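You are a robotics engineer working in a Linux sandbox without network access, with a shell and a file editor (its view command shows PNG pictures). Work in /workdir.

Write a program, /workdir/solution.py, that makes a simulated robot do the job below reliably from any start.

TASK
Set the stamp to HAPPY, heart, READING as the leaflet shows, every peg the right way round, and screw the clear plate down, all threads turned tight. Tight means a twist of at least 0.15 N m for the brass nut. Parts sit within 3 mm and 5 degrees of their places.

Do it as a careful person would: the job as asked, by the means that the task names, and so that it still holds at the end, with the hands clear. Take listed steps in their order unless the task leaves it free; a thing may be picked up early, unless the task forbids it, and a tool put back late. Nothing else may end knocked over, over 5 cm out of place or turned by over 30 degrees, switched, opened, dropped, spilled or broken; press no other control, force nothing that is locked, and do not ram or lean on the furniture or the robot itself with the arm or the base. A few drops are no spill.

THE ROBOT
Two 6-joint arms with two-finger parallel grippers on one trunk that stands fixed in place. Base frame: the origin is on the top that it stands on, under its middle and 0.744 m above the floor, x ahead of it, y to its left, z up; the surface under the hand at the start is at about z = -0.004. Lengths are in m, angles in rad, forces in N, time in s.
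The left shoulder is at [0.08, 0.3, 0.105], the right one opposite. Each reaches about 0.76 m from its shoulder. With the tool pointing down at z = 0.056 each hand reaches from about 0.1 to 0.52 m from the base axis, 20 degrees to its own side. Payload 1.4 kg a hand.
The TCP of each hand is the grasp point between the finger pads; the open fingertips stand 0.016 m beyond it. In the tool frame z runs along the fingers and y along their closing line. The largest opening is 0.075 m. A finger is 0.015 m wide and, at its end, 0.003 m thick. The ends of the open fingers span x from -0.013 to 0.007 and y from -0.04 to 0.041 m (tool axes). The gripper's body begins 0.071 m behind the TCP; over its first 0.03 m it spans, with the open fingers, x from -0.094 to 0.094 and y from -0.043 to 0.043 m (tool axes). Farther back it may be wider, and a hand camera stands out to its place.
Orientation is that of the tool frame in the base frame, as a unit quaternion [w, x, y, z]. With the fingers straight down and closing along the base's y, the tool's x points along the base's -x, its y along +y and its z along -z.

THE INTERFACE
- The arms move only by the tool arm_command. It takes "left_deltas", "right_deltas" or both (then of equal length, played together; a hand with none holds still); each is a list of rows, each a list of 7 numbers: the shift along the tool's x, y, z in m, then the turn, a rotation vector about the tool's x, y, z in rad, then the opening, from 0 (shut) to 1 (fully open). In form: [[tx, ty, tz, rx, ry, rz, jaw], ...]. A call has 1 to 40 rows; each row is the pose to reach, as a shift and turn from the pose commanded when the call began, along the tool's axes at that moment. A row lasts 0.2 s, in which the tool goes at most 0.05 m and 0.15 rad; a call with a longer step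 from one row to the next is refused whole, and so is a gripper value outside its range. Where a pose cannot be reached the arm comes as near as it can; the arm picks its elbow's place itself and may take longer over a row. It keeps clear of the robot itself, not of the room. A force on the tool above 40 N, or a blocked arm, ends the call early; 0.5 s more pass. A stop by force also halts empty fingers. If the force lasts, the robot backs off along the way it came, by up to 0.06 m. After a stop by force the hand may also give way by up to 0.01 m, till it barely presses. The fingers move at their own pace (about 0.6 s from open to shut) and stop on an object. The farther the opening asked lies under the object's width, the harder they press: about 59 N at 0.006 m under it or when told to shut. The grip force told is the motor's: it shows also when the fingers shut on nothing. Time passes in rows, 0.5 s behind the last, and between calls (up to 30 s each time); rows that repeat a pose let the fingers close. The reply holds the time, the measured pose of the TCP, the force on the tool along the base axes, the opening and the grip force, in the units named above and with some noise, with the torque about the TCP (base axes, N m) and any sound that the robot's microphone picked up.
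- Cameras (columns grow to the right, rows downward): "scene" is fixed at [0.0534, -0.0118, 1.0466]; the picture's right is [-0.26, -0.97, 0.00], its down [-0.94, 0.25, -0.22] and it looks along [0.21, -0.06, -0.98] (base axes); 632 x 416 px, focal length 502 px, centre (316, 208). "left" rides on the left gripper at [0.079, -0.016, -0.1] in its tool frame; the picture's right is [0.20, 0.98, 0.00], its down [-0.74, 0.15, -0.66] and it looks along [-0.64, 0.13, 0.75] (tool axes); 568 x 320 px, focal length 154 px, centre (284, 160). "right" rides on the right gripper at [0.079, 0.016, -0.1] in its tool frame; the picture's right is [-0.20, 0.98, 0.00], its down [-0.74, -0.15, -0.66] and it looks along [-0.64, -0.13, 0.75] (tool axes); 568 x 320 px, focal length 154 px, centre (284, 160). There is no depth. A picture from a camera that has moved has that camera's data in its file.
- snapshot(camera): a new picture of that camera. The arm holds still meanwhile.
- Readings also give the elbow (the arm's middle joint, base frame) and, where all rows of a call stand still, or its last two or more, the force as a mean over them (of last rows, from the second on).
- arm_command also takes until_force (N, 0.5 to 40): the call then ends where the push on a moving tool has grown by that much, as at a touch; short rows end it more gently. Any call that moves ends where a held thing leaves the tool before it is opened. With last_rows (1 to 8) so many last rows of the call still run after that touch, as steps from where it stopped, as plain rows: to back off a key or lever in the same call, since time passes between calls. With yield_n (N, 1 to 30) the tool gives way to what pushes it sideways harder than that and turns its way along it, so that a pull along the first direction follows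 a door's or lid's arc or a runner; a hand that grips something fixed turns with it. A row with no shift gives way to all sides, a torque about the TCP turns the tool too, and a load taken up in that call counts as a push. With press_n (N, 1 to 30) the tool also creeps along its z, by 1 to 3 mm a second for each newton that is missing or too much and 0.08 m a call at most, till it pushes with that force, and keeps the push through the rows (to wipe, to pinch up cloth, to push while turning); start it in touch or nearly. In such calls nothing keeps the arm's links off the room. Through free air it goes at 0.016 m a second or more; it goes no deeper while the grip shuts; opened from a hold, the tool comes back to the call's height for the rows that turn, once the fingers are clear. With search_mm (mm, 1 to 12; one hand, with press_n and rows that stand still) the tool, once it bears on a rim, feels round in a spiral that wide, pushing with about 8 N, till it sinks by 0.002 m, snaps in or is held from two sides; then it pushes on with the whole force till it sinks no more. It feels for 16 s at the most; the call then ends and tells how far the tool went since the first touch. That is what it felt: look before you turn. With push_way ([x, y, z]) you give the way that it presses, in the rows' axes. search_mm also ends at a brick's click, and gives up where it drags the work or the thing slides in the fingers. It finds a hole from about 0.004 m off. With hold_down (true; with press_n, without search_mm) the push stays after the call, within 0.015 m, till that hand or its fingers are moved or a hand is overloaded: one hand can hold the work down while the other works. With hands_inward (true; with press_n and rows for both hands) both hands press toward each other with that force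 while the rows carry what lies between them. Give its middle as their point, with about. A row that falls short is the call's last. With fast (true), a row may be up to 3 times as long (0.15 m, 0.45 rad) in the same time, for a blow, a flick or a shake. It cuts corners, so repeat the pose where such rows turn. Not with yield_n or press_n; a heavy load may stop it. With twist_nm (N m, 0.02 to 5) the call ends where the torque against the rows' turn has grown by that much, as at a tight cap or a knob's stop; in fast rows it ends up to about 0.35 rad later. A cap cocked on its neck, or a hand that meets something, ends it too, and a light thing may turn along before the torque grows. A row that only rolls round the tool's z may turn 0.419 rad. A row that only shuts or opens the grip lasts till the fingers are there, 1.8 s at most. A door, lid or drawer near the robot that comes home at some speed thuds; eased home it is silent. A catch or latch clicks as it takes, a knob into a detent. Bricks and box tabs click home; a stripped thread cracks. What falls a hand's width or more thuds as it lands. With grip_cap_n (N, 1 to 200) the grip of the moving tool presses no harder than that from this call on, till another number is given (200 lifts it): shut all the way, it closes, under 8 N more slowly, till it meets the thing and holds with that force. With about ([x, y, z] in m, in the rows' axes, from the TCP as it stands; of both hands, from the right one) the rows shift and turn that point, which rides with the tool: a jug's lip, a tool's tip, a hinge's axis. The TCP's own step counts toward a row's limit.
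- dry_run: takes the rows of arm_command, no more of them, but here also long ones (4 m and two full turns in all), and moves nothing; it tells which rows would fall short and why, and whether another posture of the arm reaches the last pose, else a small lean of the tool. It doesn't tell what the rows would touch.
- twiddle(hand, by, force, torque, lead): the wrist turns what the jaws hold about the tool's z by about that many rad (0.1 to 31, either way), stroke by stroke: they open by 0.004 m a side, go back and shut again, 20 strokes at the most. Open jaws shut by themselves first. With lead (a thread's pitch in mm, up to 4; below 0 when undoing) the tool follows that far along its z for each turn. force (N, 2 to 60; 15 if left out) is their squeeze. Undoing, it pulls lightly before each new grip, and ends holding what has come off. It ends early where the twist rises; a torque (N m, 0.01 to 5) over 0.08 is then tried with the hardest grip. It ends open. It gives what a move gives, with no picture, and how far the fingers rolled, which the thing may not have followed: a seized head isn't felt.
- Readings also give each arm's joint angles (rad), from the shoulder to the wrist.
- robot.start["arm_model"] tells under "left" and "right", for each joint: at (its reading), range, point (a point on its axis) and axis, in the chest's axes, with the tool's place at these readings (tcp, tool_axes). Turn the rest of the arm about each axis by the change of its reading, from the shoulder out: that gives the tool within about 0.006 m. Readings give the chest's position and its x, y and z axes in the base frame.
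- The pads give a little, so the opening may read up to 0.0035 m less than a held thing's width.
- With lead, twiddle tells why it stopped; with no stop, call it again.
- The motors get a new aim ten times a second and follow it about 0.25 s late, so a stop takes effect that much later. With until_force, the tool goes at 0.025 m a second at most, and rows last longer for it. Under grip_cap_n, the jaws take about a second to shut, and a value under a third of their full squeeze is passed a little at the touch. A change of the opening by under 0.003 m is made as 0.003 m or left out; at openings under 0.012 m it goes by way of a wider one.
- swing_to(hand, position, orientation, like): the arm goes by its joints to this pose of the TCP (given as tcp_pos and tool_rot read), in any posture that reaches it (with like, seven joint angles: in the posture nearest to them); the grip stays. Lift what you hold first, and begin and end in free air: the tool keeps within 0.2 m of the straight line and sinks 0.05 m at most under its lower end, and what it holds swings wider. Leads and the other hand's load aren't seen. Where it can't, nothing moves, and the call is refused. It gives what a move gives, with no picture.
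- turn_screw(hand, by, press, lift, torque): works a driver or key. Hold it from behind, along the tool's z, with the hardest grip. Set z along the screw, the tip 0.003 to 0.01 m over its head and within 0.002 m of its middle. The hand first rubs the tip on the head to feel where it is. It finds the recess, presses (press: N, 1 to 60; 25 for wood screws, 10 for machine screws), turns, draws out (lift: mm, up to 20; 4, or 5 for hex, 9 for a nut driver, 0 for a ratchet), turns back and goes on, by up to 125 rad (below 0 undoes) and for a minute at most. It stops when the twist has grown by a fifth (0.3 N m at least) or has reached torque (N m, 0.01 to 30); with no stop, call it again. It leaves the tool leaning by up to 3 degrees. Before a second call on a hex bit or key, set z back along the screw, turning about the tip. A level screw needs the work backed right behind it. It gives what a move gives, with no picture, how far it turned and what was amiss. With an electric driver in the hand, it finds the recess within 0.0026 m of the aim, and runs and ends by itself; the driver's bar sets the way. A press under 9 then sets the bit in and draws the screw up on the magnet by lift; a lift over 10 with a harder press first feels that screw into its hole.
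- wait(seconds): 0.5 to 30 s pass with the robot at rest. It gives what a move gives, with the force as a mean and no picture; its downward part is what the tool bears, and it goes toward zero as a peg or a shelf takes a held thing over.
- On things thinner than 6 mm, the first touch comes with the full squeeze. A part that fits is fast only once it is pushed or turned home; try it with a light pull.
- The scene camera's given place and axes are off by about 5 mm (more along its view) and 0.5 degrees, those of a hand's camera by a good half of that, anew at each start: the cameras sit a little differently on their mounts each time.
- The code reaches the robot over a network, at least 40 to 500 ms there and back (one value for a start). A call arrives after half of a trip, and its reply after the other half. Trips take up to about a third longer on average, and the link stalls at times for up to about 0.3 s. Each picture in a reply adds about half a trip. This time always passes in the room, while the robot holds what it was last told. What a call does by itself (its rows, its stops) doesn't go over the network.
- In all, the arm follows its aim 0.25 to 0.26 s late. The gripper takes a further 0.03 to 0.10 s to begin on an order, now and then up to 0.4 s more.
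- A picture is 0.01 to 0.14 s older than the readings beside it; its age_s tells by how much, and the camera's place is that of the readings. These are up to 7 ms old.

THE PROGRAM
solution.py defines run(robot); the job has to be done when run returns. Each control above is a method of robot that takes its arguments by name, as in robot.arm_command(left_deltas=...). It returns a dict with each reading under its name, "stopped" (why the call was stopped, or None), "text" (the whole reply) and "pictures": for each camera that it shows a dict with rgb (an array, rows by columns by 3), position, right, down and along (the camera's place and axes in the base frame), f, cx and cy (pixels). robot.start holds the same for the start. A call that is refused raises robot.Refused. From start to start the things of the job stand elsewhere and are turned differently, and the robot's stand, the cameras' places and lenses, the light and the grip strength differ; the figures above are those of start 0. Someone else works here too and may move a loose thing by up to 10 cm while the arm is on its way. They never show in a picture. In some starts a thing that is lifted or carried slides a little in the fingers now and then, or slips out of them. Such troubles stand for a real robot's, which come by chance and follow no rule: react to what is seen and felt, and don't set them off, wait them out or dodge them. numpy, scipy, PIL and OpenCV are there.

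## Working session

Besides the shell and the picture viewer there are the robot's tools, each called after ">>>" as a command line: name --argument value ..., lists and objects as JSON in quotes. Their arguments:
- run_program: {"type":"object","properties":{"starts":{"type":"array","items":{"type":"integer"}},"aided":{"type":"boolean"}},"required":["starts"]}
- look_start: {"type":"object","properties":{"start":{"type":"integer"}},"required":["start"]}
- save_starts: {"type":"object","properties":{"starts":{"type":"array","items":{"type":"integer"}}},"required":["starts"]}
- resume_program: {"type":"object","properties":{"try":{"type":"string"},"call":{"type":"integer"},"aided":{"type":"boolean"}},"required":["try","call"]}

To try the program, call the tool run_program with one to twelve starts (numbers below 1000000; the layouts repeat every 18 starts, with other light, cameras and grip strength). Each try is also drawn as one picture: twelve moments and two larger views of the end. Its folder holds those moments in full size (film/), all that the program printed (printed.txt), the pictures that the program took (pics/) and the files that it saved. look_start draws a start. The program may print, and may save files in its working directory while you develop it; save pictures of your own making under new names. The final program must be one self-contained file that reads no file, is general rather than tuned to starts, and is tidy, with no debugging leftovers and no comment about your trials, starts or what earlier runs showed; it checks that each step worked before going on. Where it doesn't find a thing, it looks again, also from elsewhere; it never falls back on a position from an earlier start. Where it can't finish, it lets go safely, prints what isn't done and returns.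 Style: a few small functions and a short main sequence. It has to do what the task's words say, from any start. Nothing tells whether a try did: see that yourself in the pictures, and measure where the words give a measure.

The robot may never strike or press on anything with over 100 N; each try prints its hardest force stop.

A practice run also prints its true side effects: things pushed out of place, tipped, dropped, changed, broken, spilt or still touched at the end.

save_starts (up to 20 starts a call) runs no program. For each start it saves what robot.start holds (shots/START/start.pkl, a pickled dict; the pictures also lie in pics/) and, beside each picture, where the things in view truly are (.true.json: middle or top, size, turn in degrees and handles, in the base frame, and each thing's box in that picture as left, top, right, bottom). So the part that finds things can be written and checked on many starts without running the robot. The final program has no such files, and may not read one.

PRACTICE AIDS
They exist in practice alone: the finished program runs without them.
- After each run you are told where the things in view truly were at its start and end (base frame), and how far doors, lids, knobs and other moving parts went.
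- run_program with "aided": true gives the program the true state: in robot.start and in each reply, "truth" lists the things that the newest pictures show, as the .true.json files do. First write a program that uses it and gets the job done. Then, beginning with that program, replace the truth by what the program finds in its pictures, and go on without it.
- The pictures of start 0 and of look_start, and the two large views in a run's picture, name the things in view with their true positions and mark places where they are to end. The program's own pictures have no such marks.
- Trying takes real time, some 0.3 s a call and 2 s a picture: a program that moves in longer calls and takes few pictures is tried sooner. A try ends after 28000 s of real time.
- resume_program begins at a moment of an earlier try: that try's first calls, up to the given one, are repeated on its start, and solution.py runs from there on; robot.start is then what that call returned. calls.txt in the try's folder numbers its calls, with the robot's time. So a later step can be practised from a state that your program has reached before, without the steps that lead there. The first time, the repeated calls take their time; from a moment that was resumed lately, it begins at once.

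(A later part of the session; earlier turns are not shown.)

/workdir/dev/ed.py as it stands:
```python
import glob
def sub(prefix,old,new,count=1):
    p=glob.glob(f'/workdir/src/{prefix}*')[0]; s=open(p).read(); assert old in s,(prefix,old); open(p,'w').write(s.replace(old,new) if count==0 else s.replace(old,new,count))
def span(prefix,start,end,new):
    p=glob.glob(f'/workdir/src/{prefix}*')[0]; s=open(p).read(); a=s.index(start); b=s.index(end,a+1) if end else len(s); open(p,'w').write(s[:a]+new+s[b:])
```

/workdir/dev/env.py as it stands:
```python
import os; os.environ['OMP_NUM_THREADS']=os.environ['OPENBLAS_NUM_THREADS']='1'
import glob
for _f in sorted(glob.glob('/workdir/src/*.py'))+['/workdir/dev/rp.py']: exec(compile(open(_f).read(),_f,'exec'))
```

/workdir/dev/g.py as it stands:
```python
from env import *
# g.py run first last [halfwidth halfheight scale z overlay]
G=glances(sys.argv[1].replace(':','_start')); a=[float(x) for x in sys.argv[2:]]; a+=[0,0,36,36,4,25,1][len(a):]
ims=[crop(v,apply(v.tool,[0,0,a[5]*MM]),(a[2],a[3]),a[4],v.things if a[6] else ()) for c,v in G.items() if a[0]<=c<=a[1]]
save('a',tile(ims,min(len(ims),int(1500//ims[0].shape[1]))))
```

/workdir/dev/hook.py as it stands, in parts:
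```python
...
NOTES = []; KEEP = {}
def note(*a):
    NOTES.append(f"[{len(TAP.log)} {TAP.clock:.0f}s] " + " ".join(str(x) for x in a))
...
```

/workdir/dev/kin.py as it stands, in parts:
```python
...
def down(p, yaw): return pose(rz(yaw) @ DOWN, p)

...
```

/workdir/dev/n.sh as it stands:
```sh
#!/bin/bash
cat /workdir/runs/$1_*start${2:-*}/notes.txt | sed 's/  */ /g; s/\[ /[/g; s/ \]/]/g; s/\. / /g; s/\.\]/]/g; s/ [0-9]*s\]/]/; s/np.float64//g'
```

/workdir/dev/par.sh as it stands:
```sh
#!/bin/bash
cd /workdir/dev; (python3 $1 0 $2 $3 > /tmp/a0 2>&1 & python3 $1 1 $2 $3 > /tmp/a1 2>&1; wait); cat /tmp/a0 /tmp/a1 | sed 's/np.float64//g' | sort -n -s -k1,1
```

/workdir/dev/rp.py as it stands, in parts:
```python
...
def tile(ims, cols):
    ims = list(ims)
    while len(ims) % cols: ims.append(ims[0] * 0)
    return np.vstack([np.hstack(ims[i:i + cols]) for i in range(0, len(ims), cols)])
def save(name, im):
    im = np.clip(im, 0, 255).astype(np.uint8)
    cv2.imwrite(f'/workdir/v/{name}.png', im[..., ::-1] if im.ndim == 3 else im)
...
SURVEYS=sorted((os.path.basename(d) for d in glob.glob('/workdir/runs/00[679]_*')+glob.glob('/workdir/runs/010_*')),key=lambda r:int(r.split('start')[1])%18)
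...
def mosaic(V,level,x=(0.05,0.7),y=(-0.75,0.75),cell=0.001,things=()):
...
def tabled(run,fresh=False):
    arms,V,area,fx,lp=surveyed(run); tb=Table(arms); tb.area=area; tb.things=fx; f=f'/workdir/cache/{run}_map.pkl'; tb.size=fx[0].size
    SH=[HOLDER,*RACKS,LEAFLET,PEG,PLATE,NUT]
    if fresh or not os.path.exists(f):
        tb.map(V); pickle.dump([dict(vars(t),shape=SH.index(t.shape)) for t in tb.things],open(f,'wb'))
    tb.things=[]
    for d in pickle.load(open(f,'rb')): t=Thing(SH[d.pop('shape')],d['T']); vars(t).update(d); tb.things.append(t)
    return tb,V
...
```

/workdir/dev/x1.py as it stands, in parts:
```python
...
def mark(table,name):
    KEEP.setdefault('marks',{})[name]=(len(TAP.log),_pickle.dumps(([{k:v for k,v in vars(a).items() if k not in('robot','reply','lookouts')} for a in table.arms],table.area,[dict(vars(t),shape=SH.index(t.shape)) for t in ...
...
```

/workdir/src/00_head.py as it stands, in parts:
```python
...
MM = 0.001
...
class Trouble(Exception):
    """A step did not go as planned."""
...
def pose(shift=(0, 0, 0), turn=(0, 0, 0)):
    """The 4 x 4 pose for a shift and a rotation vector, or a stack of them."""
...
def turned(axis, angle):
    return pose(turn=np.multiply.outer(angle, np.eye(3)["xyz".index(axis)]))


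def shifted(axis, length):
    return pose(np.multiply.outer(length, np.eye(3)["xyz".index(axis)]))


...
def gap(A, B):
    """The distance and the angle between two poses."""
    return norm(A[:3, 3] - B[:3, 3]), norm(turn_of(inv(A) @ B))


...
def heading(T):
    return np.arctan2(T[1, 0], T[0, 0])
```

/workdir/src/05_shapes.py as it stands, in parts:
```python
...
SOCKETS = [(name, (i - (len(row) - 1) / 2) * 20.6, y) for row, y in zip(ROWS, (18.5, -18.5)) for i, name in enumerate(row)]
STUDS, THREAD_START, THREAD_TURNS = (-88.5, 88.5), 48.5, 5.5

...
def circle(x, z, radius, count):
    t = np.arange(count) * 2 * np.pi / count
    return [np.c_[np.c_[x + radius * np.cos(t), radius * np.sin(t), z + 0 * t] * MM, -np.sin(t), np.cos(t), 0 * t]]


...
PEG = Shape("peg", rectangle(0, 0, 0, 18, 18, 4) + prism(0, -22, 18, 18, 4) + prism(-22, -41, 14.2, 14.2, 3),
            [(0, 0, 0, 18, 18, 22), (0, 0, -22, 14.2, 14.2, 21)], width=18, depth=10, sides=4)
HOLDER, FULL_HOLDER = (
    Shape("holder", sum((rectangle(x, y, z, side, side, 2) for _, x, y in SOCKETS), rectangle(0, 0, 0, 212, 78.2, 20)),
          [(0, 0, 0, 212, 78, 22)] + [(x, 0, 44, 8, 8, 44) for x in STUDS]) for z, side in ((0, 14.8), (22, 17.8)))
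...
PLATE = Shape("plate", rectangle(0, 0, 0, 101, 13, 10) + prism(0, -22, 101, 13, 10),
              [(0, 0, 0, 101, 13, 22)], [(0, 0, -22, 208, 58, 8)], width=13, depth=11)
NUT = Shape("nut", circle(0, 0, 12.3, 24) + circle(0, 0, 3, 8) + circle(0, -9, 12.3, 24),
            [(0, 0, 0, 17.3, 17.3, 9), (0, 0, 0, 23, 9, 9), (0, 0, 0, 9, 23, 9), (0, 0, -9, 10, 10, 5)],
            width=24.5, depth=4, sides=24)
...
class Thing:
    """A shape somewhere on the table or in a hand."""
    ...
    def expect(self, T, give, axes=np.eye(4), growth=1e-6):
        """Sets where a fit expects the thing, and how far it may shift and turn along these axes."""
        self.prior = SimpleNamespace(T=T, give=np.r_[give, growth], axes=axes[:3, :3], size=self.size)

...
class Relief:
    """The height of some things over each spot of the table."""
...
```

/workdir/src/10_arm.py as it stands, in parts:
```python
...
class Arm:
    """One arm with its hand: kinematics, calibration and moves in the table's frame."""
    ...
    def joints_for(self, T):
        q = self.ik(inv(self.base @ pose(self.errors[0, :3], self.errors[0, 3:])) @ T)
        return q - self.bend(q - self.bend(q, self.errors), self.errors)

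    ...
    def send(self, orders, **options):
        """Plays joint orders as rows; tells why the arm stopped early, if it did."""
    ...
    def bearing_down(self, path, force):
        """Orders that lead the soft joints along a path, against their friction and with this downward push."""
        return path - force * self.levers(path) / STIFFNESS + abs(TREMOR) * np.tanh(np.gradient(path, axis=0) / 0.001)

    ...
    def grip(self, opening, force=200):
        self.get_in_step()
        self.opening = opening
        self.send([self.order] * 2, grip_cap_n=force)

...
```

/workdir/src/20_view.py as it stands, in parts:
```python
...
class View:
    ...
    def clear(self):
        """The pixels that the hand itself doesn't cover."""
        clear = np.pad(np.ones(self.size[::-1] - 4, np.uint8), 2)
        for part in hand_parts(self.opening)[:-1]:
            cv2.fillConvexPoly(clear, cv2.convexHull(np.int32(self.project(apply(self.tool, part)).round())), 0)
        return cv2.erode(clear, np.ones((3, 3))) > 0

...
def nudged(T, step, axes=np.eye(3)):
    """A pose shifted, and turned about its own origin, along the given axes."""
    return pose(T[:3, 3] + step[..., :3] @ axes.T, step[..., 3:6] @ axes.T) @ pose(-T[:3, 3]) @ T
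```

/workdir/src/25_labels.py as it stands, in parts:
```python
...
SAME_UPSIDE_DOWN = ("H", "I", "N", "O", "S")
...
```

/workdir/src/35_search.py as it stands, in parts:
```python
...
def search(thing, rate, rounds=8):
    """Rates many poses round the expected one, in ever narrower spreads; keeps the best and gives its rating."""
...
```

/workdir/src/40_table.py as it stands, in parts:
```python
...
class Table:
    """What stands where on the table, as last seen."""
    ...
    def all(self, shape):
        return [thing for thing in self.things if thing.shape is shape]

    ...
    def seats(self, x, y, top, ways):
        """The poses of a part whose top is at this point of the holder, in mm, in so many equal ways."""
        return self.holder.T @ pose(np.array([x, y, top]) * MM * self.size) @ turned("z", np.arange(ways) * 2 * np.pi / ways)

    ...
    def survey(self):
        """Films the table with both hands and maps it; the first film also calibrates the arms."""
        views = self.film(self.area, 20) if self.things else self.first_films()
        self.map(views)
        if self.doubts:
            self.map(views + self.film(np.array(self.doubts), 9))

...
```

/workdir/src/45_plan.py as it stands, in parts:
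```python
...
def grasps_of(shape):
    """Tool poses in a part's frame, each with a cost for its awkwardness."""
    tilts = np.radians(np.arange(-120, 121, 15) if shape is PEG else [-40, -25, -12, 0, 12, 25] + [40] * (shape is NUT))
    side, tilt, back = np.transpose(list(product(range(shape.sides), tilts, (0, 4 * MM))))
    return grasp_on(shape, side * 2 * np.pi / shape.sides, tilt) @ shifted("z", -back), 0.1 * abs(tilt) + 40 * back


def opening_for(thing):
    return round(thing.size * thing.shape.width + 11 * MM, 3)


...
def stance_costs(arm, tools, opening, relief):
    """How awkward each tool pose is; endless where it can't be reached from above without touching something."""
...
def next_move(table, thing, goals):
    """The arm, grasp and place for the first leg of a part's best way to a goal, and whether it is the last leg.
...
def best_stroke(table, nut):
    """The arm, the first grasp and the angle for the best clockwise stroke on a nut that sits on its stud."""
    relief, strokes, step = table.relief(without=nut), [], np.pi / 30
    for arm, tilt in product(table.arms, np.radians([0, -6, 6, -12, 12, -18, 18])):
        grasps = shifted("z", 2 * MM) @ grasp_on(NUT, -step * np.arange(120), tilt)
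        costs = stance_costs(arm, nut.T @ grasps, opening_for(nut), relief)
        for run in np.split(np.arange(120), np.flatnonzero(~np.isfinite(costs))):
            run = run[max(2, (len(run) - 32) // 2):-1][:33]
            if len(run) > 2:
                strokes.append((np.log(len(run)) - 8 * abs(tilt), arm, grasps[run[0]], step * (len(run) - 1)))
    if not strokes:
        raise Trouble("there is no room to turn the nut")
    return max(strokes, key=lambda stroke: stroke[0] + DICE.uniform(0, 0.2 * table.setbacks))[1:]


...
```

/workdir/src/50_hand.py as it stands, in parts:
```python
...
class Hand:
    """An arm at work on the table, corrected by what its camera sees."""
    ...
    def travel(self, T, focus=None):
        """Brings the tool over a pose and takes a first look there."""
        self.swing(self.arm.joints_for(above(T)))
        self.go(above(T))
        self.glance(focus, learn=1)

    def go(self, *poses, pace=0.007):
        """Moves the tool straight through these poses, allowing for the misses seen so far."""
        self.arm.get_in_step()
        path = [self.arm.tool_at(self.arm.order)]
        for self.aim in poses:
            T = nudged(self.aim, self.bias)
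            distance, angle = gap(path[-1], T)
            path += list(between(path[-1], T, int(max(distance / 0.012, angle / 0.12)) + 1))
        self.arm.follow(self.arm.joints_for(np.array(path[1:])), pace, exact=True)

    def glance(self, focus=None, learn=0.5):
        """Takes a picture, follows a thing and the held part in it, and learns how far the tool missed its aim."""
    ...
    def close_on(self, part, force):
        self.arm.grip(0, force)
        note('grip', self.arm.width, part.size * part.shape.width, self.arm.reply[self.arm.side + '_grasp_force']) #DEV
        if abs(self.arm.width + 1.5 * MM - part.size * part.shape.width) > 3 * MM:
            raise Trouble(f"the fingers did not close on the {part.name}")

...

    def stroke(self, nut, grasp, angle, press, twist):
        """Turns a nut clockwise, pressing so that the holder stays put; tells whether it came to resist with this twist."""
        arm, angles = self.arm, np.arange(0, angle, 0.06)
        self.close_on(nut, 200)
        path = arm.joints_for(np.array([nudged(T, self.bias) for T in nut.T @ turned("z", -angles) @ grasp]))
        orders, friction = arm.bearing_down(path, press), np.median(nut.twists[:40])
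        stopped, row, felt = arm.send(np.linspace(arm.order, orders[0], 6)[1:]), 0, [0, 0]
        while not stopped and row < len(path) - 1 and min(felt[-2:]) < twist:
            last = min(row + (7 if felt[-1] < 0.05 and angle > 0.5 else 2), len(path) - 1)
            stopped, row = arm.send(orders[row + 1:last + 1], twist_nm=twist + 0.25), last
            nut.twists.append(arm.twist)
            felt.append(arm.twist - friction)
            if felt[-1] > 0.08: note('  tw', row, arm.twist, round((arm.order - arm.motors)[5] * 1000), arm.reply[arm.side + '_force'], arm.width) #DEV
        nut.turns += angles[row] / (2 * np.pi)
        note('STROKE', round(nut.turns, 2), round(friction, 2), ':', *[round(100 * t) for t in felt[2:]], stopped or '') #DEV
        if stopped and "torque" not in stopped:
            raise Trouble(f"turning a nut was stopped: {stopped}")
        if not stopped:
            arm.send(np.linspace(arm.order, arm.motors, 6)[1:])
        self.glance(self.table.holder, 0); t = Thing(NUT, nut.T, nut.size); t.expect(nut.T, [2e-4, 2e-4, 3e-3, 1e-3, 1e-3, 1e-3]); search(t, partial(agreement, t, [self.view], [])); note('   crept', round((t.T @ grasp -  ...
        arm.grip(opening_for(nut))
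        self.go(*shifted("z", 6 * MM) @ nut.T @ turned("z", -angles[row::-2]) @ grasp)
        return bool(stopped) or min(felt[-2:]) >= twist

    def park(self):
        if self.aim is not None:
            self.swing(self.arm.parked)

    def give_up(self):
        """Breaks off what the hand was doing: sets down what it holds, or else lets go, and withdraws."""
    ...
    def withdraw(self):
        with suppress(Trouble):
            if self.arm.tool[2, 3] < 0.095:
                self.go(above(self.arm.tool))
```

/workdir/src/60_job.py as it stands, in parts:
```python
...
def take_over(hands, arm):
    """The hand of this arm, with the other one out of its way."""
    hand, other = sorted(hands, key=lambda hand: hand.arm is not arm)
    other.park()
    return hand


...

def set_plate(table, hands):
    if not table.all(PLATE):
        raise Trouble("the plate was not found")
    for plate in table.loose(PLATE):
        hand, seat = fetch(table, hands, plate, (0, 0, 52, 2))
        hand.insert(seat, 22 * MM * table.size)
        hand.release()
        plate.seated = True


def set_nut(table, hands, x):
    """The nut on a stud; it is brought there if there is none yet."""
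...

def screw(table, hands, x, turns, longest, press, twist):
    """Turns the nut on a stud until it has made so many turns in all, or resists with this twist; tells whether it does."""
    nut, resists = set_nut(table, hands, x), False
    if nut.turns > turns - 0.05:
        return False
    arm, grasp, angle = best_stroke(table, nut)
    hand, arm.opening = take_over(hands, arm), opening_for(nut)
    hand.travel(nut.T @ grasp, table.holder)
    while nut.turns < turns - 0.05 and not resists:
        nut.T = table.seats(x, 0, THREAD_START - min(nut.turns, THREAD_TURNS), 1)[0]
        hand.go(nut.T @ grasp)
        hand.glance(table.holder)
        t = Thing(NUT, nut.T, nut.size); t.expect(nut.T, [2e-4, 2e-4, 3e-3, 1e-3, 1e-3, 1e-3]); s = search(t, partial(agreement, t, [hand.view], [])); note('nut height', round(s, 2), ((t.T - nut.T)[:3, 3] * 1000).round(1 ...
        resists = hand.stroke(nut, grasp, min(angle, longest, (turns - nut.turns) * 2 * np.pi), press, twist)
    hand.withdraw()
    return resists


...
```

```bash
cd /workdir/dev; ./n.sh 027 | grep -v -e miss -e grip -e 'see ' -e held | cut -c1-100 | sed 's/^\[[0-9]*\] *//; s/, /,/g' | tr '\n' '|' | sed 's/nut height/\nh/g; s/TEST/\nTEST/g; s/ 0.02[0-9]*|/|/g'
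```

```text
plan nut right cost 0.17 tilt 12.0 True|PECK nut 0 [0.4 0.2] -5.0 [0.4 -0 0.1] [1.4,0.7,0.4]|nut off [-0.5 0.2 0.1]|
h 0.65 [0.1 0 -1.1]|STROKE 0.53 0.05 : -2 1 0 -7 -1 0 2 0 |crept 1.0 H 179.9|
h 0.65 [0.2 -0 -0.5]|STROKE 1.05 0.05 : -2 1 -1 0 3 -1 0 0 |crept -0.8 H 179.8|
h 0.64 [0.1 -0 -0.6]|STROKE 1.58 0.05 : 1 1 2 1 1 0 -1 4 |crept -0.3 H 179.8|
h 0.63 [0.2 -0.2 -0.6]|STROKE 2.1 0.05 : 0 2 0 -1 -2 1 1 -1 |crept 0.0 H 179.7|
h 0.64 [0 -0 -0.6]|STROKE 2.63 0.05 : 3 -1 4 -3 -3 0 2 -3 |crept -2.4 H 179.6|
h 0.63 [0.1 -0 -0.4]|STROKE 3.15 0.05 : -1 2 2 -3 4 -2 3 -10 |crept -0.4 H 179.5|
h 0.59 [-0.1 0 -1.6]|STROKE 3.68 0.05 : 1 -1 0 -2 -1 -4 -1 -6 |crept 0.5 H 179.4|
h 0.61 [0.2 -0 -1.8]|STROKE 3.79 0.05 : -1 0 |crept -0.4 H 179.5|plan nut right cost 0.0 tilt 0.0 True|PECK nut 0 [-0.2 1.8] -1.1 [0.4 0 0] [0.8,-1.0,0.9]|PECK nut 1 [-0.9 1.2] -1.5 [0.4 -0 0.1] [0.8,1.3,2.1]|PECK nut 2 [-1.7 0.9] -2.4 [0.7 0.3 0.1] [-0.1,0.3,0.3]|PECK nut 3 [0.2 2.1] -2.4 [0.6 0.2 -0.2] [0.2,0.6,0.6]|PECK nut 4 [-2 2.8] -2.0 [0.3 0.2 -0.2] [0.8,1.1,1.4]|PECK nut 5 [1.2 -1.4] -4.8 [-0.1 0.1 0.2] [0.5,0.5,-0.7]|nut off [1.1 2.9 0]|
h 0.63 [-0 -0 -0.8]|STROKE 0.53 0.05 : 3 5 -5 0 -3 -3 0 0 4 |crept -0.4 H -179.9|
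h 0.61 [-0 0.1 -0.4]|STROKE 1.05 0.05 : 1 -1 -3 -2 -3 -1 2 -4 |crept 0.1 H -179.9|
h 0.61 [-0.2 0.2 0.1]|STROKE 1.58 0.05 : -1 -1 -2 2 0 2 -1 -1 |crept -1.3 H -179.8|
h 0.61 [-0.1 0.1 -0.4]|STROKE 2.1 0.04 : 2 4 -2 -3 4 -2 -3 3 |crept -1.7 H -179.5|
h 0.67 [-0.1 0.1 -0.2]|STROKE 2.63 0.04 : 0 2 0 1 -3 1 -3 1 |crept -1.2 H -179.7|
h 0.56 [-0.1 0.2 -1.2]|STROKE 3.15 0.04 : 4 0 3 -3 3 1 2 4 |crept 0.3 H -179.9|
h 0.63 [-0.1 0.2 -1.7]|STROKE 3.68 0.04 : 0 -2 2 0 1 -2 -6 -2 |crept -0.4 H 179.8|
h 0.64 [0 0 -2.3]|STROKE 3.79 0.04 : 1 -6 |crept -0.6 H -179.7|
h 0.61 [-0.2 0.2 -0.6]|STROKE 4.04 0.04 : 4 1 -3 1 |crept 4.1 H -179.1|
h 0.61 [0 -0.1 -2.3]|STROKE 4.29 0.04 : 4 2 -2 -2 |crept 4.8 H -179.0|
h 0.62 [-0.1 0.1 -0.8]|STROKE 4.54 0.04 : 2 1 1 -2 |crept 3.7 H -178.4|
h 0.61 [0 -0 -6.8]|STROKE 4.78 0.04 : -2 6 -2 0 4 |crept 4.8 H -179.3|
h 0.63 [-0 0.1 -1.1]|STROKE 5.03 0.04 : 1 3 -4 -2 |crept -0.7 H -179.4|
h 0.62 [-0 0 -1.8]|STROKE 5.28 0.04 : 0 0 1 0 |crept 0.6 H -179.1|
h 0.62 [0 0 -2.2]|tw 21 0.24 39 [-1.0,-0.2,12.3]|tw 23 0.2 43 [-1.4,1.8,10.9]|STROKE 5.5 0.04 : 4 4 20 16 |crept 0.2 H -178.9|
h 0.61 [0.2 -0.2 -1]|STROKE 4.04 0.05 : 4 2 0 3 |crept -1.5 H 179.0|
h 0.61 [0.3 -0.2 -1.7]|tw 21 0.15 16 [-5.3,3.4,11.1]|STROKE 4.29 0.05 : 3 3 10 5 4 -2 |crept -0.3 H 178.9|
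h 0.65 [0.2 -0 -1.8]|STROKE 4.54 0.05 : -1 6 0 0 7 |crept -0.5 H 178.7|
h 0.6 [0.1 -0.1 -1.2]|STROKE 4.78 0.05 : 1 5 4 6 3 4 |crept -0.8 H 178.8|
h 0.6 [0.1 -0.1 -0.9]|tw 18 0.14 21 [-2.8,1.9,11.4]|STROKE 5.03 0.05 : 6 5 3 9 3 5 |crept -0.4 H 178.8|
h 0.57 [0.1 -0 -1.7]|tw 7 0.18 15 [0.0,1.1,12.3]|tw 9 0.21 19 [0.8,-0.4,12.4]|STROKE 5.12 0.05 : 13 16 |crept 0.9 H 178.7|
h 0.57 [0 -0 -1.2]|tw 6 0.14 17 [-2.5,2.2,21.0]|STROKE 5.18 0.05 : 6 7 9 |crept -0.0 H 178.5|
h 0.57 [0.3 -0.2 -1.5]|tw 6 0.14 20 [-1.6,-0.7,20.9]|STROKE 5.23 0.05 : 7 4 9 |crept 1.4 H 178.1|
h 0.57 [0.2 -0.1 -1.3]|tw 2 0.21 17 [-5.3,1.9,20.6]|tw 4 0.14 24 [-2.7,0.4,20.9]|tw 6 0.22 19 [-2.3,0.9,20.9]|STROKE 5.29 0.05 : 16 9 17 |crept -0.4 H 178.0|
h 0.55 [0.3 -0.1 -0.9]|tw 6 0.3 33 [-3.4,0.9,17.9]|STROKE 5.35 0.05 : 0 7 25 |crept 4.5 H 178.0|
h 0.59 [0.1 -0 -1.2]|tw 4 0.16 17 [-1.4,1.3,19.1]|tw 6 0.37 35 [-3.3,1.9,21.2]|STROKE 5.4 0.05 : 4 11 32 |crept 2.4 H 177.8|
h 0.58 [0.3 -0.2 -1.2]|tw 4 0.21 20 [-2.4,0.2,20.9]|tw 6 0.31 34 [-2.2,1.2,18.9]|STROKE 5.46 0.05 : 1 16 26 |crept 2.7 H 177.5|
h 0.59 [0 0 -0.4]|tw 4 0.14 18 [-2.0,1.3,19.1]|tw 6 0.35 40 [-1.5,-0.3,18.4]|STROKE 5.52 0.05 : 6 9 30 |crept 4.7 H 177.2|
h 0.58 [0.1 -0 -1.2]|tw 2 0.16 13 [-1.9,0.9,19.1]|tw 6 0.33 36 [-3.5,2.9,19.0]|STROKE 5.58 0.05 : 11 8 28 |crept 5.1 H 176.8|
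h 0.56 [0.1 -0.1 -0.5]|tw 4 0.14 17 [-2.3,1.3,18.7]|tw 6 0.28 35 [-1.8,1.9,19.3]|STROKE 5.63 0.05 : 3 9 23 |crept 3.7 H 176.5|
h 0.58 [0.2 -0 -1.2]|tw 2 0.15 15 [-1.9,0.6,18.4]|tw 6 0.39 36 [-2.6,0.6,18.0]|STROKE 5.69 0.05 : 10 4 34 |crept 4.3 H 176.3|
h 0.62 [0.1 -0 -0.1]|tw 2 0.14 15 [-2.7,1.2,18.4]|tw 4 0.17 15 [-1.6,2.2,17.9]|tw 6 0.31 36 [-3.0,2.3,17.6]|STROKE 5.75 0.05 : 9 12 26 |crept 4.3 H 175.9|
h 0.58 [0.1 -0.1 -0.8]|tw 2 0.17 16 [-2.8,1.1,19.9]|tw 4 0.14 15 [-3.4,0.2,18.0]|tw 6 0.37 40 [-2.7,0.5,19.0]|STROKE 5.81 0.05 : 12 9 32 |crept 2.9 H 175.6|
h 0.58 [0.2 -0.2 -1]|tw 2 0.17 16 [-1.8,1.1,19.8]|tw 4 0.19 21 [-3.0,0.4,19.6]|tw 6 0.29 34 [-3.2,2.3,20.4]|STROKE 5.86 0.05 : 12 14 24 |crept 1.9 H 175.2|
h 0.57 [0.2 -0.1 -1.3]|tw 4 0.14 18 [-3.1,1.7,19.4]|tw 6 0.25 36 [-2.2,1.7,19.3]|STROKE 5.92 0.05 : 5 9 20 |crept 3.5 H 174.9|
h 0.59 [0.2 -0.1 -1.6]|tw 6 0.37 36 [-3.5,2.0,19.0]|STROKE 5.98 0.05 : 5 8 32 |crept 5.1 H 174.5|
h 0.57 [0.2 -0.1 -0.7]|tw 2 0.15 9 [-0.9,0.2,19.5]|tw 4 0.2 16 [0.2,-0.1,20.5]|tw 6 0.34 33 [-3.1,1.0,17.7]|STROKE 6.04 0.05 : 10 15 29 |crept 4.8 H 174.2|
h 0.57 [0.2 -0.1 -1.2]|tw 2 0.19 17 [-0.9,0.6,21.0]|tw 6 0.36 38 [-3.2,1.7,19.3]|STROKE 6.09 0.05 : 14 8 31 |crept 3.6 H 174.0|
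h 0.58 [0.1 -0 -0.6]|tw 6 0.29 37 [-3.8,1.7,20.2]|STROKE 6.15 0.05 : 3 8 24 |crept 2.8 H 173.7|
h 0.58 [0.1 -0 -1.4]|tw 4 0.18 22 [-2.6,1.7,18.5]|tw 6 0.3 34 [-3.0,1.2,18.5]|STROKE 6.21 0.05 : 6 13 25 |crept 4.2 H 173.4|
h 0.58 [0.2 -0 -1.7]|tw 2 0.17 12 [-4.8,0.6,19.6]|tw 4 0.19 20 [-2.0,1.3,18.3]|tw 6 0.33 32 [-2.6,2.6,18.3]|STROKE 6.26 0.05 : 12 14 28 |crept 4.1 H 173.1|
h 0.58 [0 0.1 -1.1]|tw 2 0.15 13 [-1.8,0.1,20.1]|tw 6 0.33 41 [-2.5,0.5,18.9]|STROKE 6.32 0.05 : 10 4 28 |crept 3.7 H 172.8|
h 0.58 [0.1 0 -1.4]|tw 4 0.14 16 [-3.4,1.9,19.5]|tw 6 0.31 30 [-1.5,1.5,18.9]|STROKE 6.38 0.05 : 7 9 26 |crept 4.4 H 172.5|
h 0.57 [0.2 -0.1 -0.9]|tw 2 0.15 10 [-0.9,-0.4,20.0]|tw 4 0.16 12 [-3.9,2.0,18.8]|tw 6 0.37 34 [-3.3,1.6,18.7]|STROKE 6.44 0.05 : 10 11 32 |crept 3.8 H 172.2|
h 0.59 [0.1 -0.1 -0.8]|tw 2 0.14 12 [-1.9,1.9,19.8]|tw 4 0.2 21 [-1.0,0.2,20.0]|tw 6 0.27 38 [-3.1,0.4,19.1]|STROKE 6.49 0.05 : 9 15 22 |crept 3.9 H 172.0|
h 0.59 [0.2 -0.1 -1]|tw 2 0.18 14 [-1.8,0.7,19.6]|tw 4 0.14 14 [-2.5,1.5,18.9]|tw 6 0.45 36 [-0.9,-0.3,20.3]|STROKE 6.55 0.05 : 13 9 40 |crept 3.7 H 171.7|
h 0.59 [0.1 -0.1 -0.9]|tw 2 0.21 22 [-1.7,1.1,20.2]|tw 4 0.16 12 [-2.2,1.7,19.7]|tw 6 0.32 40 [-1.5,0.7,19.3]|STROKE 6.61 0.05 : 16 11 27 |crept 3.1 H 171.4|
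h 0.59 [0.2 -0.1 -0.9]|tw 2 0.16 13 [-0.4,0.3,20.3]|tw 6 0.43 35 [-2.0,0.9,21.1]|STROKE 6.67 0.05 : 11 4 38 |crept 2.7 H 171.1|
h 0.58 [0.2 -0 -1.2]|tw 2 0.17 22 [-2.2,0.5,20.6]|tw 4 0.18 11 [-2.2,0.4,19.7]|tw 6 0.41 38 [-2.9,0.7,19.7]|STROKE 6.72 0.05 : 12 13 36 |crept 2.5 H 170.8|
h 0.63 [0.2 -0.1 -0.5]|tw 2 0.24 22 [-2.4,2.3,19.3]|tw 6 0.32 38 [-4.5,2.7,18.9]|STROKE 6.78 0.05 : 19 8 27 |crept 2.7 H 170.4|
h 0.58 [0.3 -0.2 -1.1]|tw 2 0.19 26 [-2.3,2.3,20.6]|tw 4 0.15 13 [-3.8,1.7,19.1]|tw 6 0.36 36 [-4.0,0.7,19.8]|STROKE 6.84 0.05 : 14 10 31 |crept 2.8 H 169.7|
h 0.59 [0.1 -0 -0.1]|tw 2 0.21 24 [-3.5,2.3,20.7]|tw 4 0.19 8 [-5.5,3.1,20.2]|tw 6 0.32 36 [-3.1,1.8,20.1]|STROKE 6.89 0.05 : 16 14 27 |crept 2.9 H 169.2|
h 0.57 [0.1 -0 -0.4]|tw 2 0.2 21 [-3.8,2.5,20.9]|tw 6 0.32 35 [-2.6,2.5,19.4]|STROKE 6.95 0.05 : 15 8 27 |crept 3.6 H 168.5|cpu 49|
```

```bash
cd /workdir/dev; ./n.sh 027 | grep -e grip -e ' tw ' | awk '{ if ($2=="grip") printf "\n%s %s %s:", $1,$3,$5; else printf " %s",$NF }' | tr '\n' ';' | sed 's/0\.02/2/g'; python3 g.py '027*' 640 720 20 18 7 10 0; ls -l --time-style=full-iso ../runs/02[3-7]*/printed.txt ../runs/02[3-7]*/solution.py | awk '{print $7,$9}'
```

```text
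;[11] 229 38.8:;[33] 229 50.1:;[51] 231 50.0:;[69] 233 49.7:;[87] 233 50.3:;[105] 229 49.7:;[123] 231 49.9:;[141] 233 50.0:;[159] 231 50.4:;[176] 233 39.0:;[218] 233 49.9:;[237] 231 50.3:;[255] 229 50.2:;[273] 231 49.5:;[291] 233 50.1:;[309] 231 49.8:;[327] 229 49.6:;[345] 231 50.0:;[360] 233 50.0:;[373] 233 50.1:;[386] 233 49.8:;[399] 233 49.4:;[413] 233 50.3:;[426] 231 49.5:;[439] 231 50.1: 227 229;[457] 229 49.4:;[470] 229 50.4: 229;[485] 229 50.1:;[499] 229 50.0:;[514] 229 50.2: 229;[529] 231 50.3: 231 231;[544] 231 49.8: 231;[555] 233 50.2: 229;[566] 231 49.8: 231 231 231;[577] 233 50.5: 229;[588] 233 49.7: 229 229;[599] 233 49.7: 229 229;[610] 233 49.9: 229 229;[621] 233 49.7: 231 229;[632] 233 49.8: 229 229;[643] 233 50.0: 231 229;[654] 233 50.7: 233 229 229;[665] 233 49.7: 231 231 231;[676] 233 50.0: 231 229 229;[687] 233 49.4: 229 229;[698] 233 50.1: 229;[709] 233 49.3: 231 229 229;[720] 233 50.2: 233 231;[731] 233 49.9: 229;[742] 233 50.4: 229 229;[753] 233 49.8: 231 229 229;[764] 233 50.1: 233 229;[775] 233 49.3: 229 229;[786] 233 50.3: 231 229 229;[797] 233 49.6: 233 229 229;[808] 233 50.0: 233 231 231;[819] 233 49.8: 233 231 231;[830] 233 49.9: 233 231;[841] 233 50.1: 233 231 231;[852] 233 49.9: 233 231;[863] 233 50.2: 233 231 231;[874] 233 50.6: 233 231 231;[885] 233 50.0: 233 23111:40:38.311007750 ../runs/023_start1/printed.txt
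11:29:09.651823451 ../runs/023_start1/solution.py
12:12:08.819076847 ../runs/024_start1/printed.txt
11:43:32.191366160 ../runs/024_start1/solution.py
13:00:41.983183321 ../runs/025_start1/printed.txt
12:14:41.816834951 ../runs/025_start1/solution.py
13:42:43.443275478 ../runs/026_start1/printed.txt
13:03:02.976162369 ../runs/026_start1/solution.py
14:47:24.159417315 ../runs/027_start1/printed.txt
13:44:48.117834511 ../runs/027_start1/solution.py
```

View /workdir/v/a.png

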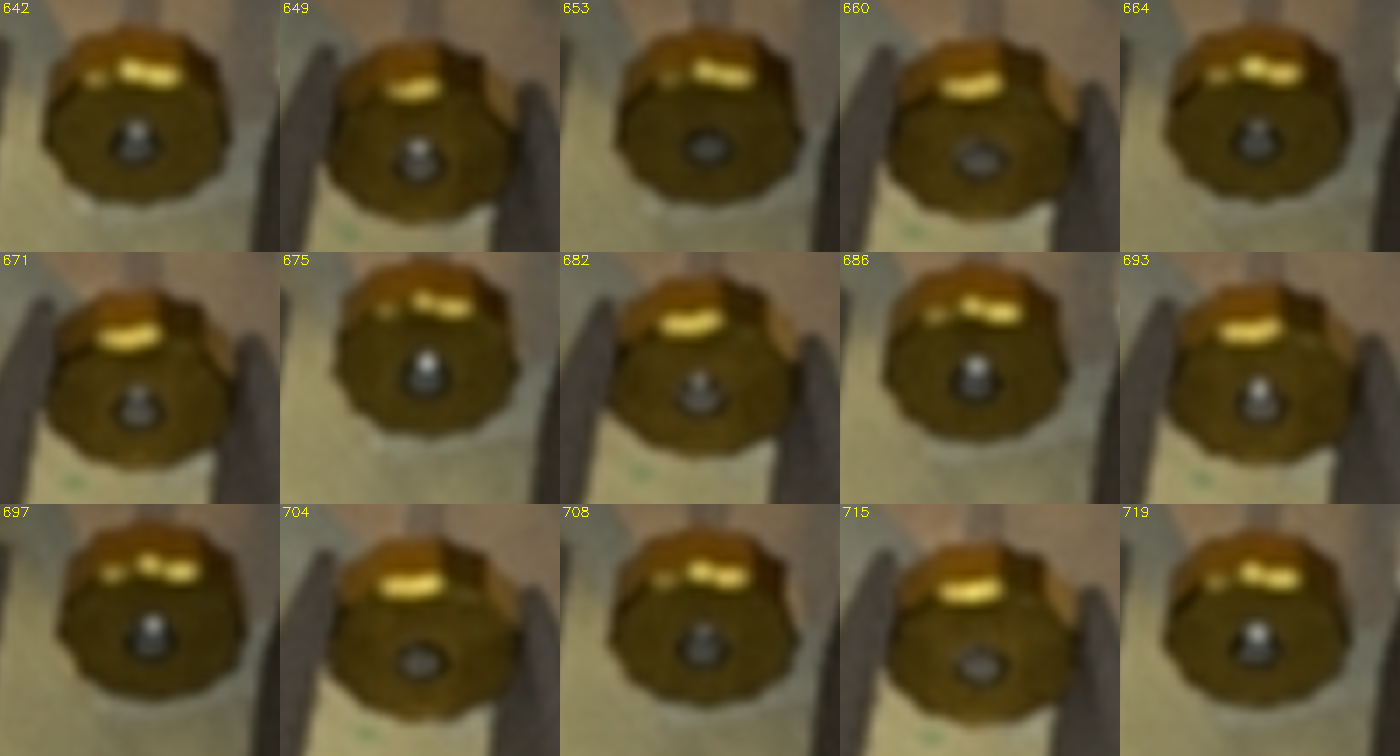

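```bash
cd /workdir/dev && python3 - <<'E'
from ed import *
span('50','    def stroke(','    def park(','''    def stroke(self, nut, grasp, angles, press, twist):
        """Turns a nut clockwise, pressing so that the holder stays put; tells whether it came to resist with this twist."""
        arm, holder = self.arm, self.table.holder
        tools, start = nut.T @ turned("z", -angles) @ grasp, holder.T
        orders = arm.bearing_down(arm.joints_for(np.array([nudged(T, self.bias) for T in tools])), press)
        friction, felt, row = np.median(nut.twists[:30]), [0, 0], 0
        self.close_on(nut, 200)
        stopped = arm.send(np.linspace(arm.order, orders[0], 4)[1:])
        while not stopped and row < len(angles) - 1 and min(felt[-2:]) < twist and gap(start, holder.T)[1] < 0.06:
            first, row = row + 1, min(row + (7 if felt[-1] < 0.6 * twist else 2), len(angles) - 1)
            stopped, self.aim = arm.send(orders[first:row + 1], twist_nm=twist + 0.06), tools[row]
            nut.twists.append(arm.twist)
            felt.append(arm.twist - friction)
            if felt[-1] > 0.08: note('  tw', row, arm.twist, round((arm.order - arm.motors)[5] * 1000), arm.reply[arm.side + '_force'], arm.width) #DEV
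            if felt[-1] > 0.1:
                self.glance(holder, learn=0)
        nut.turns += angles[row] / (2 * np.pi)
        note('STROKE', round(nut.turns, 2), round(friction, 2), ':', *[round(100 * t) for t in felt[2:]], 'STOP' * bool(stopped), 'H', round(np.degrees(heading(holder.T)), 1)) #DEV
        if not stopped:
            arm.send(np.linspace(arm.order, arm.motors, 4)[1:])
        arm.grip(opening_for(nut))
        if stopped and "torque" not in stopped:
            raise Trouble(f"turning a nut was stopped: {stopped}")
        self.go(*shifted("z", 14 * MM) @ tools[np.linspace(row, 0, 8, dtype=int)], pace=0.02, exact=False)
        return bool(stopped) or min(felt[-2:]) >= twist

''')
sub('50','def go(self, *poses, pace=0.007):','def go(self, *poses, pace=0.007, exact=True):')
sub('50','pace, exact=True)\n','pace, exact)\n')
sub('45','shifted("z", 2 * MM) @ grasp_on','shifted("z", 2.5 * MM) @ grasp_on')
sub('05','48.5, 5.5','48, 5.5\nSNUG, TIGHT = 0.08, 0.21')
span('60','def screw(','','''def screw(table, hands, x, twist, home=True):
    """Turns the nut on a stud home until it resists with this twist, or else only down to just above the plate."""
    nut, holder = set_nut(table, hands, x), table.holder
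    turns, longest, step, press = (THREAD_TURNS + 1.5 + table.setbacks, 1.7, 0.06, 14) if home else (THREAD_TURNS - 1, 4, 0.12, 6)
    arm, grasp, room = best_stroke(table, nut)
    hand, start, resists = take_over(hands, arm), holder.T, False
    arm.opening = opening_for(nut)
    hand.travel(nut.T @ grasp, holder)
    while nut.turns < turns - 0.1 and not resists:
        nut.T = table.seats(x, 0, THREAD_START - min(nut.turns, THREAD_TURNS), 1)[0]
        hand.go(nut.T @ grasp)
        hand.glance(holder)
        t = Thing(NUT, nut.T, nut.size); t.expect(nut.T, [2e-4, 2e-4, 3e-3, 1e-3, 1e-3, 1e-3]); s = search(t, partial(agreement, t, [hand.view], [])); note('nut height', round(s, 2), ((t.T - nut.T)[2, 3] * 1000).round(1)) #DEV
        angles = np.arange(0, min(room, longest, (turns - nut.turns) * 2 * np.pi), step)
        resists = hand.stroke(nut, grasp, angles, press + min(80 * gap(start, holder.T)[1], 12), twist)
    hand.withdraw()
    if home and not resists:
        raise Trouble("a nut did not get tight")


def set_nuts(table, hands):
    """Runs both nuts down before either is tightened, since one alone would lever the plate up."""
    for x in STUDS:
        screw(table, hands, x, SNUG, home=False)
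    for x, twist in (STUDS[1], SNUG), (STUDS[0], TIGHT), (STUDS[1], TIGHT):
        screw(table, hands, x, twist)


def clear_hands(hands):
    for hand in sorted(hands, key=lambda hand: hand.aim is None):
        hand.give_up()


def run(robot):
    table = Table([Arm(robot, side) for side in ("left", "right")])
    hands = [Hand(table, arm) for arm in table.arms]
    steps = {"setting the pegs": set_pegs, "putting the plate on": set_plate, "screwing the nuts down": set_nuts}
    for table.setbacks in range(8):
        try:
            clear_hands(hands)
            table.survey()
            mark(table, f'survey{table.setbacks}') #DEV
            for name, step in list(steps.items()):
                step(table, hands)
                mark(table, step.__name__[4:]) #DEV
                del steps[name]
            break
        except Trouble as trouble:
            print(f"Setback: {trouble}.")
            note('SETBACK', trouble) #DEV
    with suppress(Trouble):
        clear_hands(hands)
    print(f"Not done: {', '.join(steps)}." if steps else "The stamp is set and screwed down.")
''')
sub('60','''def set_plate(table, hands):
''','''def set_plate(table, hands):
    table.holder.shape = FULL_HOLDER
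''')
E
cat > c8.py <<'E'
from env import *
for run in SURVEYS[int(sys.argv[1])::2]:
    L=int(run.split('start')[1])%18
    if len(sys.argv)>2 and str(L) not in sys.argv[2].split(','): continue
    t0=time.time(); NOTES.clear(); tb,V=tabled(run); out=''
    def bring(t,goals):
        global out
        out+=' '+t.name[:2]+':'
        for i in range(4):
            try: arm,g,T,last=next_move(tb,t,goals)
            except Trouble: out+='XXX'; t.T=goals[0] if len(goals) else t.T; return
            out+=arm.side[0]+NOTES[-1].split()[-2].replace('-0.0','').replace('.0','').lstrip('0')
            t.T=T
            if last: return
    for p in tb.all(PEG):
        if not p.upright: bring(p,[])
    P=tb.all(PEG)
    for n,x,y in SOCKETS:
        p=next(p for p in P if p.name==n); P.remove(p); bring(p,tb.seats(x,y,22,1+(n in SAME_UPSIDE_DOWN)))
    bring(tb.all(PLATE)[0],tb.seats(0,0,52,2))
    for p,x in zip(tb.all(NUT),STUDS):
        bring(p,tb.seats(x,0,48,24))
        try: a,g,an=best_stroke(tb,p); out+=f'({a.side[0]}{np.degrees(an):.0f} t{np.degrees(np.arcsin(g[2,0])):.0f})'
        except Trouble: out+='(XXX)'
    print(L,out,round(time.time()-t0))
E
./par.sh c8.py
```

```text
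0  E:l45 A:l-90r45 H:XXX A:l P:r-15l P:r Y:rl he:r-15 R:r E:l A:r D:l I:l15r N:r-15 G:l15 pl:l nu:r(r192 t0) nu:r-12(r192 t-6) 8
1  E:l-90l45 H:l A:l-15 P:r P:r Y:r he:rr R:r-30 E:r15 A:l D:l I:l N:r G:l pl:l nu:r12(l192 t-6) nu:r(l192 t0) 6
2  H:r-30 A:lr-15 P:rr P:r-15r Y:r he:r R:r-30 E:r-30 A:lr D:lr I:r N:r G:r pl:lr nu:r25(r126 t-12) nu:r(r192 t0) 9
3  I:XXX H:l A:l-15 P:r P:r Y:r-15 he:r R:r E:l-15 A:l-15 D:l-15 I:XXX N:r G:l-30 pl:l-25 nu:r(l192 t-6) nu:r(r156 t-6) 6
4  H:l15 A:l P:r P:r Y:r he:XXX R:r-30 E:l A:l D:l I:l N:r G:l pl:l nu:r(r150 t-12) nu:r(r192 t0) 4
5  H:lr A:l P:r P:r Y:r he:r15 R:r-30 E:r-15 A:l D:l I:l N:r G:l15 pl:l nu:r(r114 t-6) nu:r-12(l192 t0) 3
6  N:r75r45 E:r90r45 he:r90r45 H:r A:r P:rr P:r-30r Y:rr he:r R:r-15r E:r-15 A:r D:r I:r N:r G:r pl:r-12 nu:r(r192 t-6) nu:r12(r192 t0) 13
7  E:XXX N:XXX H:r90r45 H:r A:l P:r P:r Y:r-15 he:rl-15 R:r15 E:XXX A:l D:l I:l N:r-90r45r-15 G:l15 pl:l nu:r(r192 t0) nu:r(r192 t-6) 11
8  G:l90l45 H:l-15 A:l-15 P:r-15 P:r-15 Y:l he:r-15 R:r-30 E:l-15 A:l D:l I:l N:r-15 G:r-15l pl:l nu:rl-12(l72 t-12) nu:r(l192 t0) 12
9  G:r75l45 H:l A:l P:r P:r Y:r-15 he:XXX R:r E:l A:l D:l I:l15 N:r-15 G:l15 pl:l nu:r(l192 t0) nu:r12(l192 t-6) 6
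10  H:l A:l P:r P:r Y:r he:r-15 R:r E:l15 A:l15 D:lr I:r-15 N:r-15 G:lr-30 pl:l12 nu:r(r192 t0) nu:r(r192 t0) 4
11  N:r-90l45 H:l A:l P:l-30 P:r-30 Y:rl-15 he:rl-15 R:rl E:l A:l D:l-15 I:l-15 N:l-15 G:l-15l-30 pl:l-25 nu:r(l192 t0) nu:r-25(l90 t-18) 14
12  H:l A:l P:rl P:l-15 Y:l-15 he:l-15 R:rl15 E:l A:l D:l I:l N:r-15 G:l-30 pl:l-12 nu:r(l192 t0) nu:r-25(l192 t0) 5
13  G:r45 N:XXX H:l A:l P:r P:r Y:r he:r R:r E:l A:l D:l-15 I:r-15 N:XXX G:r pl:l-12 nu:r(l192 t0) nu:r(r84 t0) 6
14  P:r-90l45 H:l A:l-15 P:r P:lr Y:rr-15 he:rl R:l15 E:l-15 A:l D:l I:ll N:r-15 G:l pl:l nu:r(l192 t0) nu:r12(l192 t0) 7
15  H:l A:l-15 P:r P:r Y:r he:r R:rr E:l-15 A:l D:l I:l N:r G:l pl:l nu:r(l192 t-6) nu:r-25(l192 t0) 3
16  N:r-90l45 H:l A:l-15 P:r P:r Y:r he:rl R:rl15 E:l-15 A:l D:l I:l N:l G:l pl:l nu:r(l126 t-12) nu:XXX(l192 t0) 12
17  H:l A:l P:r-15 P:rl Y:r he:rr R:r-30 E:l A:l D:l I:l N:r-15 G:lr pl:l nu:r12(l192 t0) 6
```

```bash
cd /workdir/dev && cat > f3.py <<'E'
from env import *
ims=[]
for L,name in (0,'H'),(3,'I'),(4,'heart'),(7,'E'),(7,'N'),(9,'heart'),(13,'N'),(16,'nut'):
    tb,V=tabled(SURVEYS[L]); t=[t for t in tb.things if t.name==name][-1]; m=t.middle
    a=min(tb.arms,key=lambda a:norm(a.base[:2,3]-m[:2])); d=m[:2]-a.base[:2,3]
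    G,aw=grasps_of(t.shape); tools=t.T@G; st=tools[:,2,2]<-0.45; tools=tools[st]
    c=lambda things:[int(np.isfinite(stance_costs(b,tools,opening_for(t),Relief(things))).sum()) for b in tb.arms]
    far=Thing(PEG,pose([0.9,1,0]))
    print(L,name,m.round(3),'from base',d.round(3),round(norm(d),3),'n',len(tools),'reach',c([far]),'trunk',c([tb.trunk]),'things',c([x for x in tb.things if x is not t]),'all',c([tb.trunk]+[x for x in tb.things if x is not t]))
    im=mosaic(V,0.02,(m[0]-0.15,m[0]+0.15),(m[1]-0.15,m[1]+0.15),0.0008,tb.things)[:374,:374].copy(); cv2.putText(im,f'{L} {name}',(5,20),0,0.6,(255,255,0),2)
    cv2.circle(im,(int(187+d[1]/0.0008),int(187+d[0]/0.0008)),5,(255,0,0),-1); ims.append(im)
save('a',tile(ims,4))
E
python3 f3.py
```

```text
0 H [0.155 0.232 0.038] from base [ 0.095 -0.068] 0.117 n 72 reach [33, 7] trunk [0, 0] things [28, 7] all [0, 0]
3 I [0.159 0.207 0.008] from base [ 0.099 -0.093] 0.136 n 28 reach [6, 0] trunk [1, 0] things [4, 0] all [0, 0]
4 heart [ 0.14  -0.308  0.029] from base [ 0.08  -0.008] 0.081 n 72 reach [2, 21] trunk [0, 0] things [2, 17] all [0, 0]
7 E [0.104 0.185 0.008] from base [ 0.044 -0.115] 0.124 n 28 reach [11, 7] trunk [0, 0] things [9, 7] all [0, 0]
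7 N [ 0.402 -0.146  0.007] from base [0.342 0.154] 0.375 n 24 reach [0, 6] trunk [0, 6] things [0, 4] all [0, 4]
9 heart [ 0.116 -0.23   0.029] from base [0.056 0.07 ] 0.089 n 72 reach [6, 28] trunk [0, 0] things [5, 25] all [0, 0]
13 N [ 0.401 -0.136  0.008] from base [0.341 0.165] 0.378 n 28 reach [1, 9] trunk [1, 9] things [0, 0] all [0, 0]
16 nut [ 0.143 -0.314  0.014] from base [ 0.083 -0.014] 0.084 n 336 reach [8, 170] trunk [0, 0] things [2, 110] all [0, 0]
```

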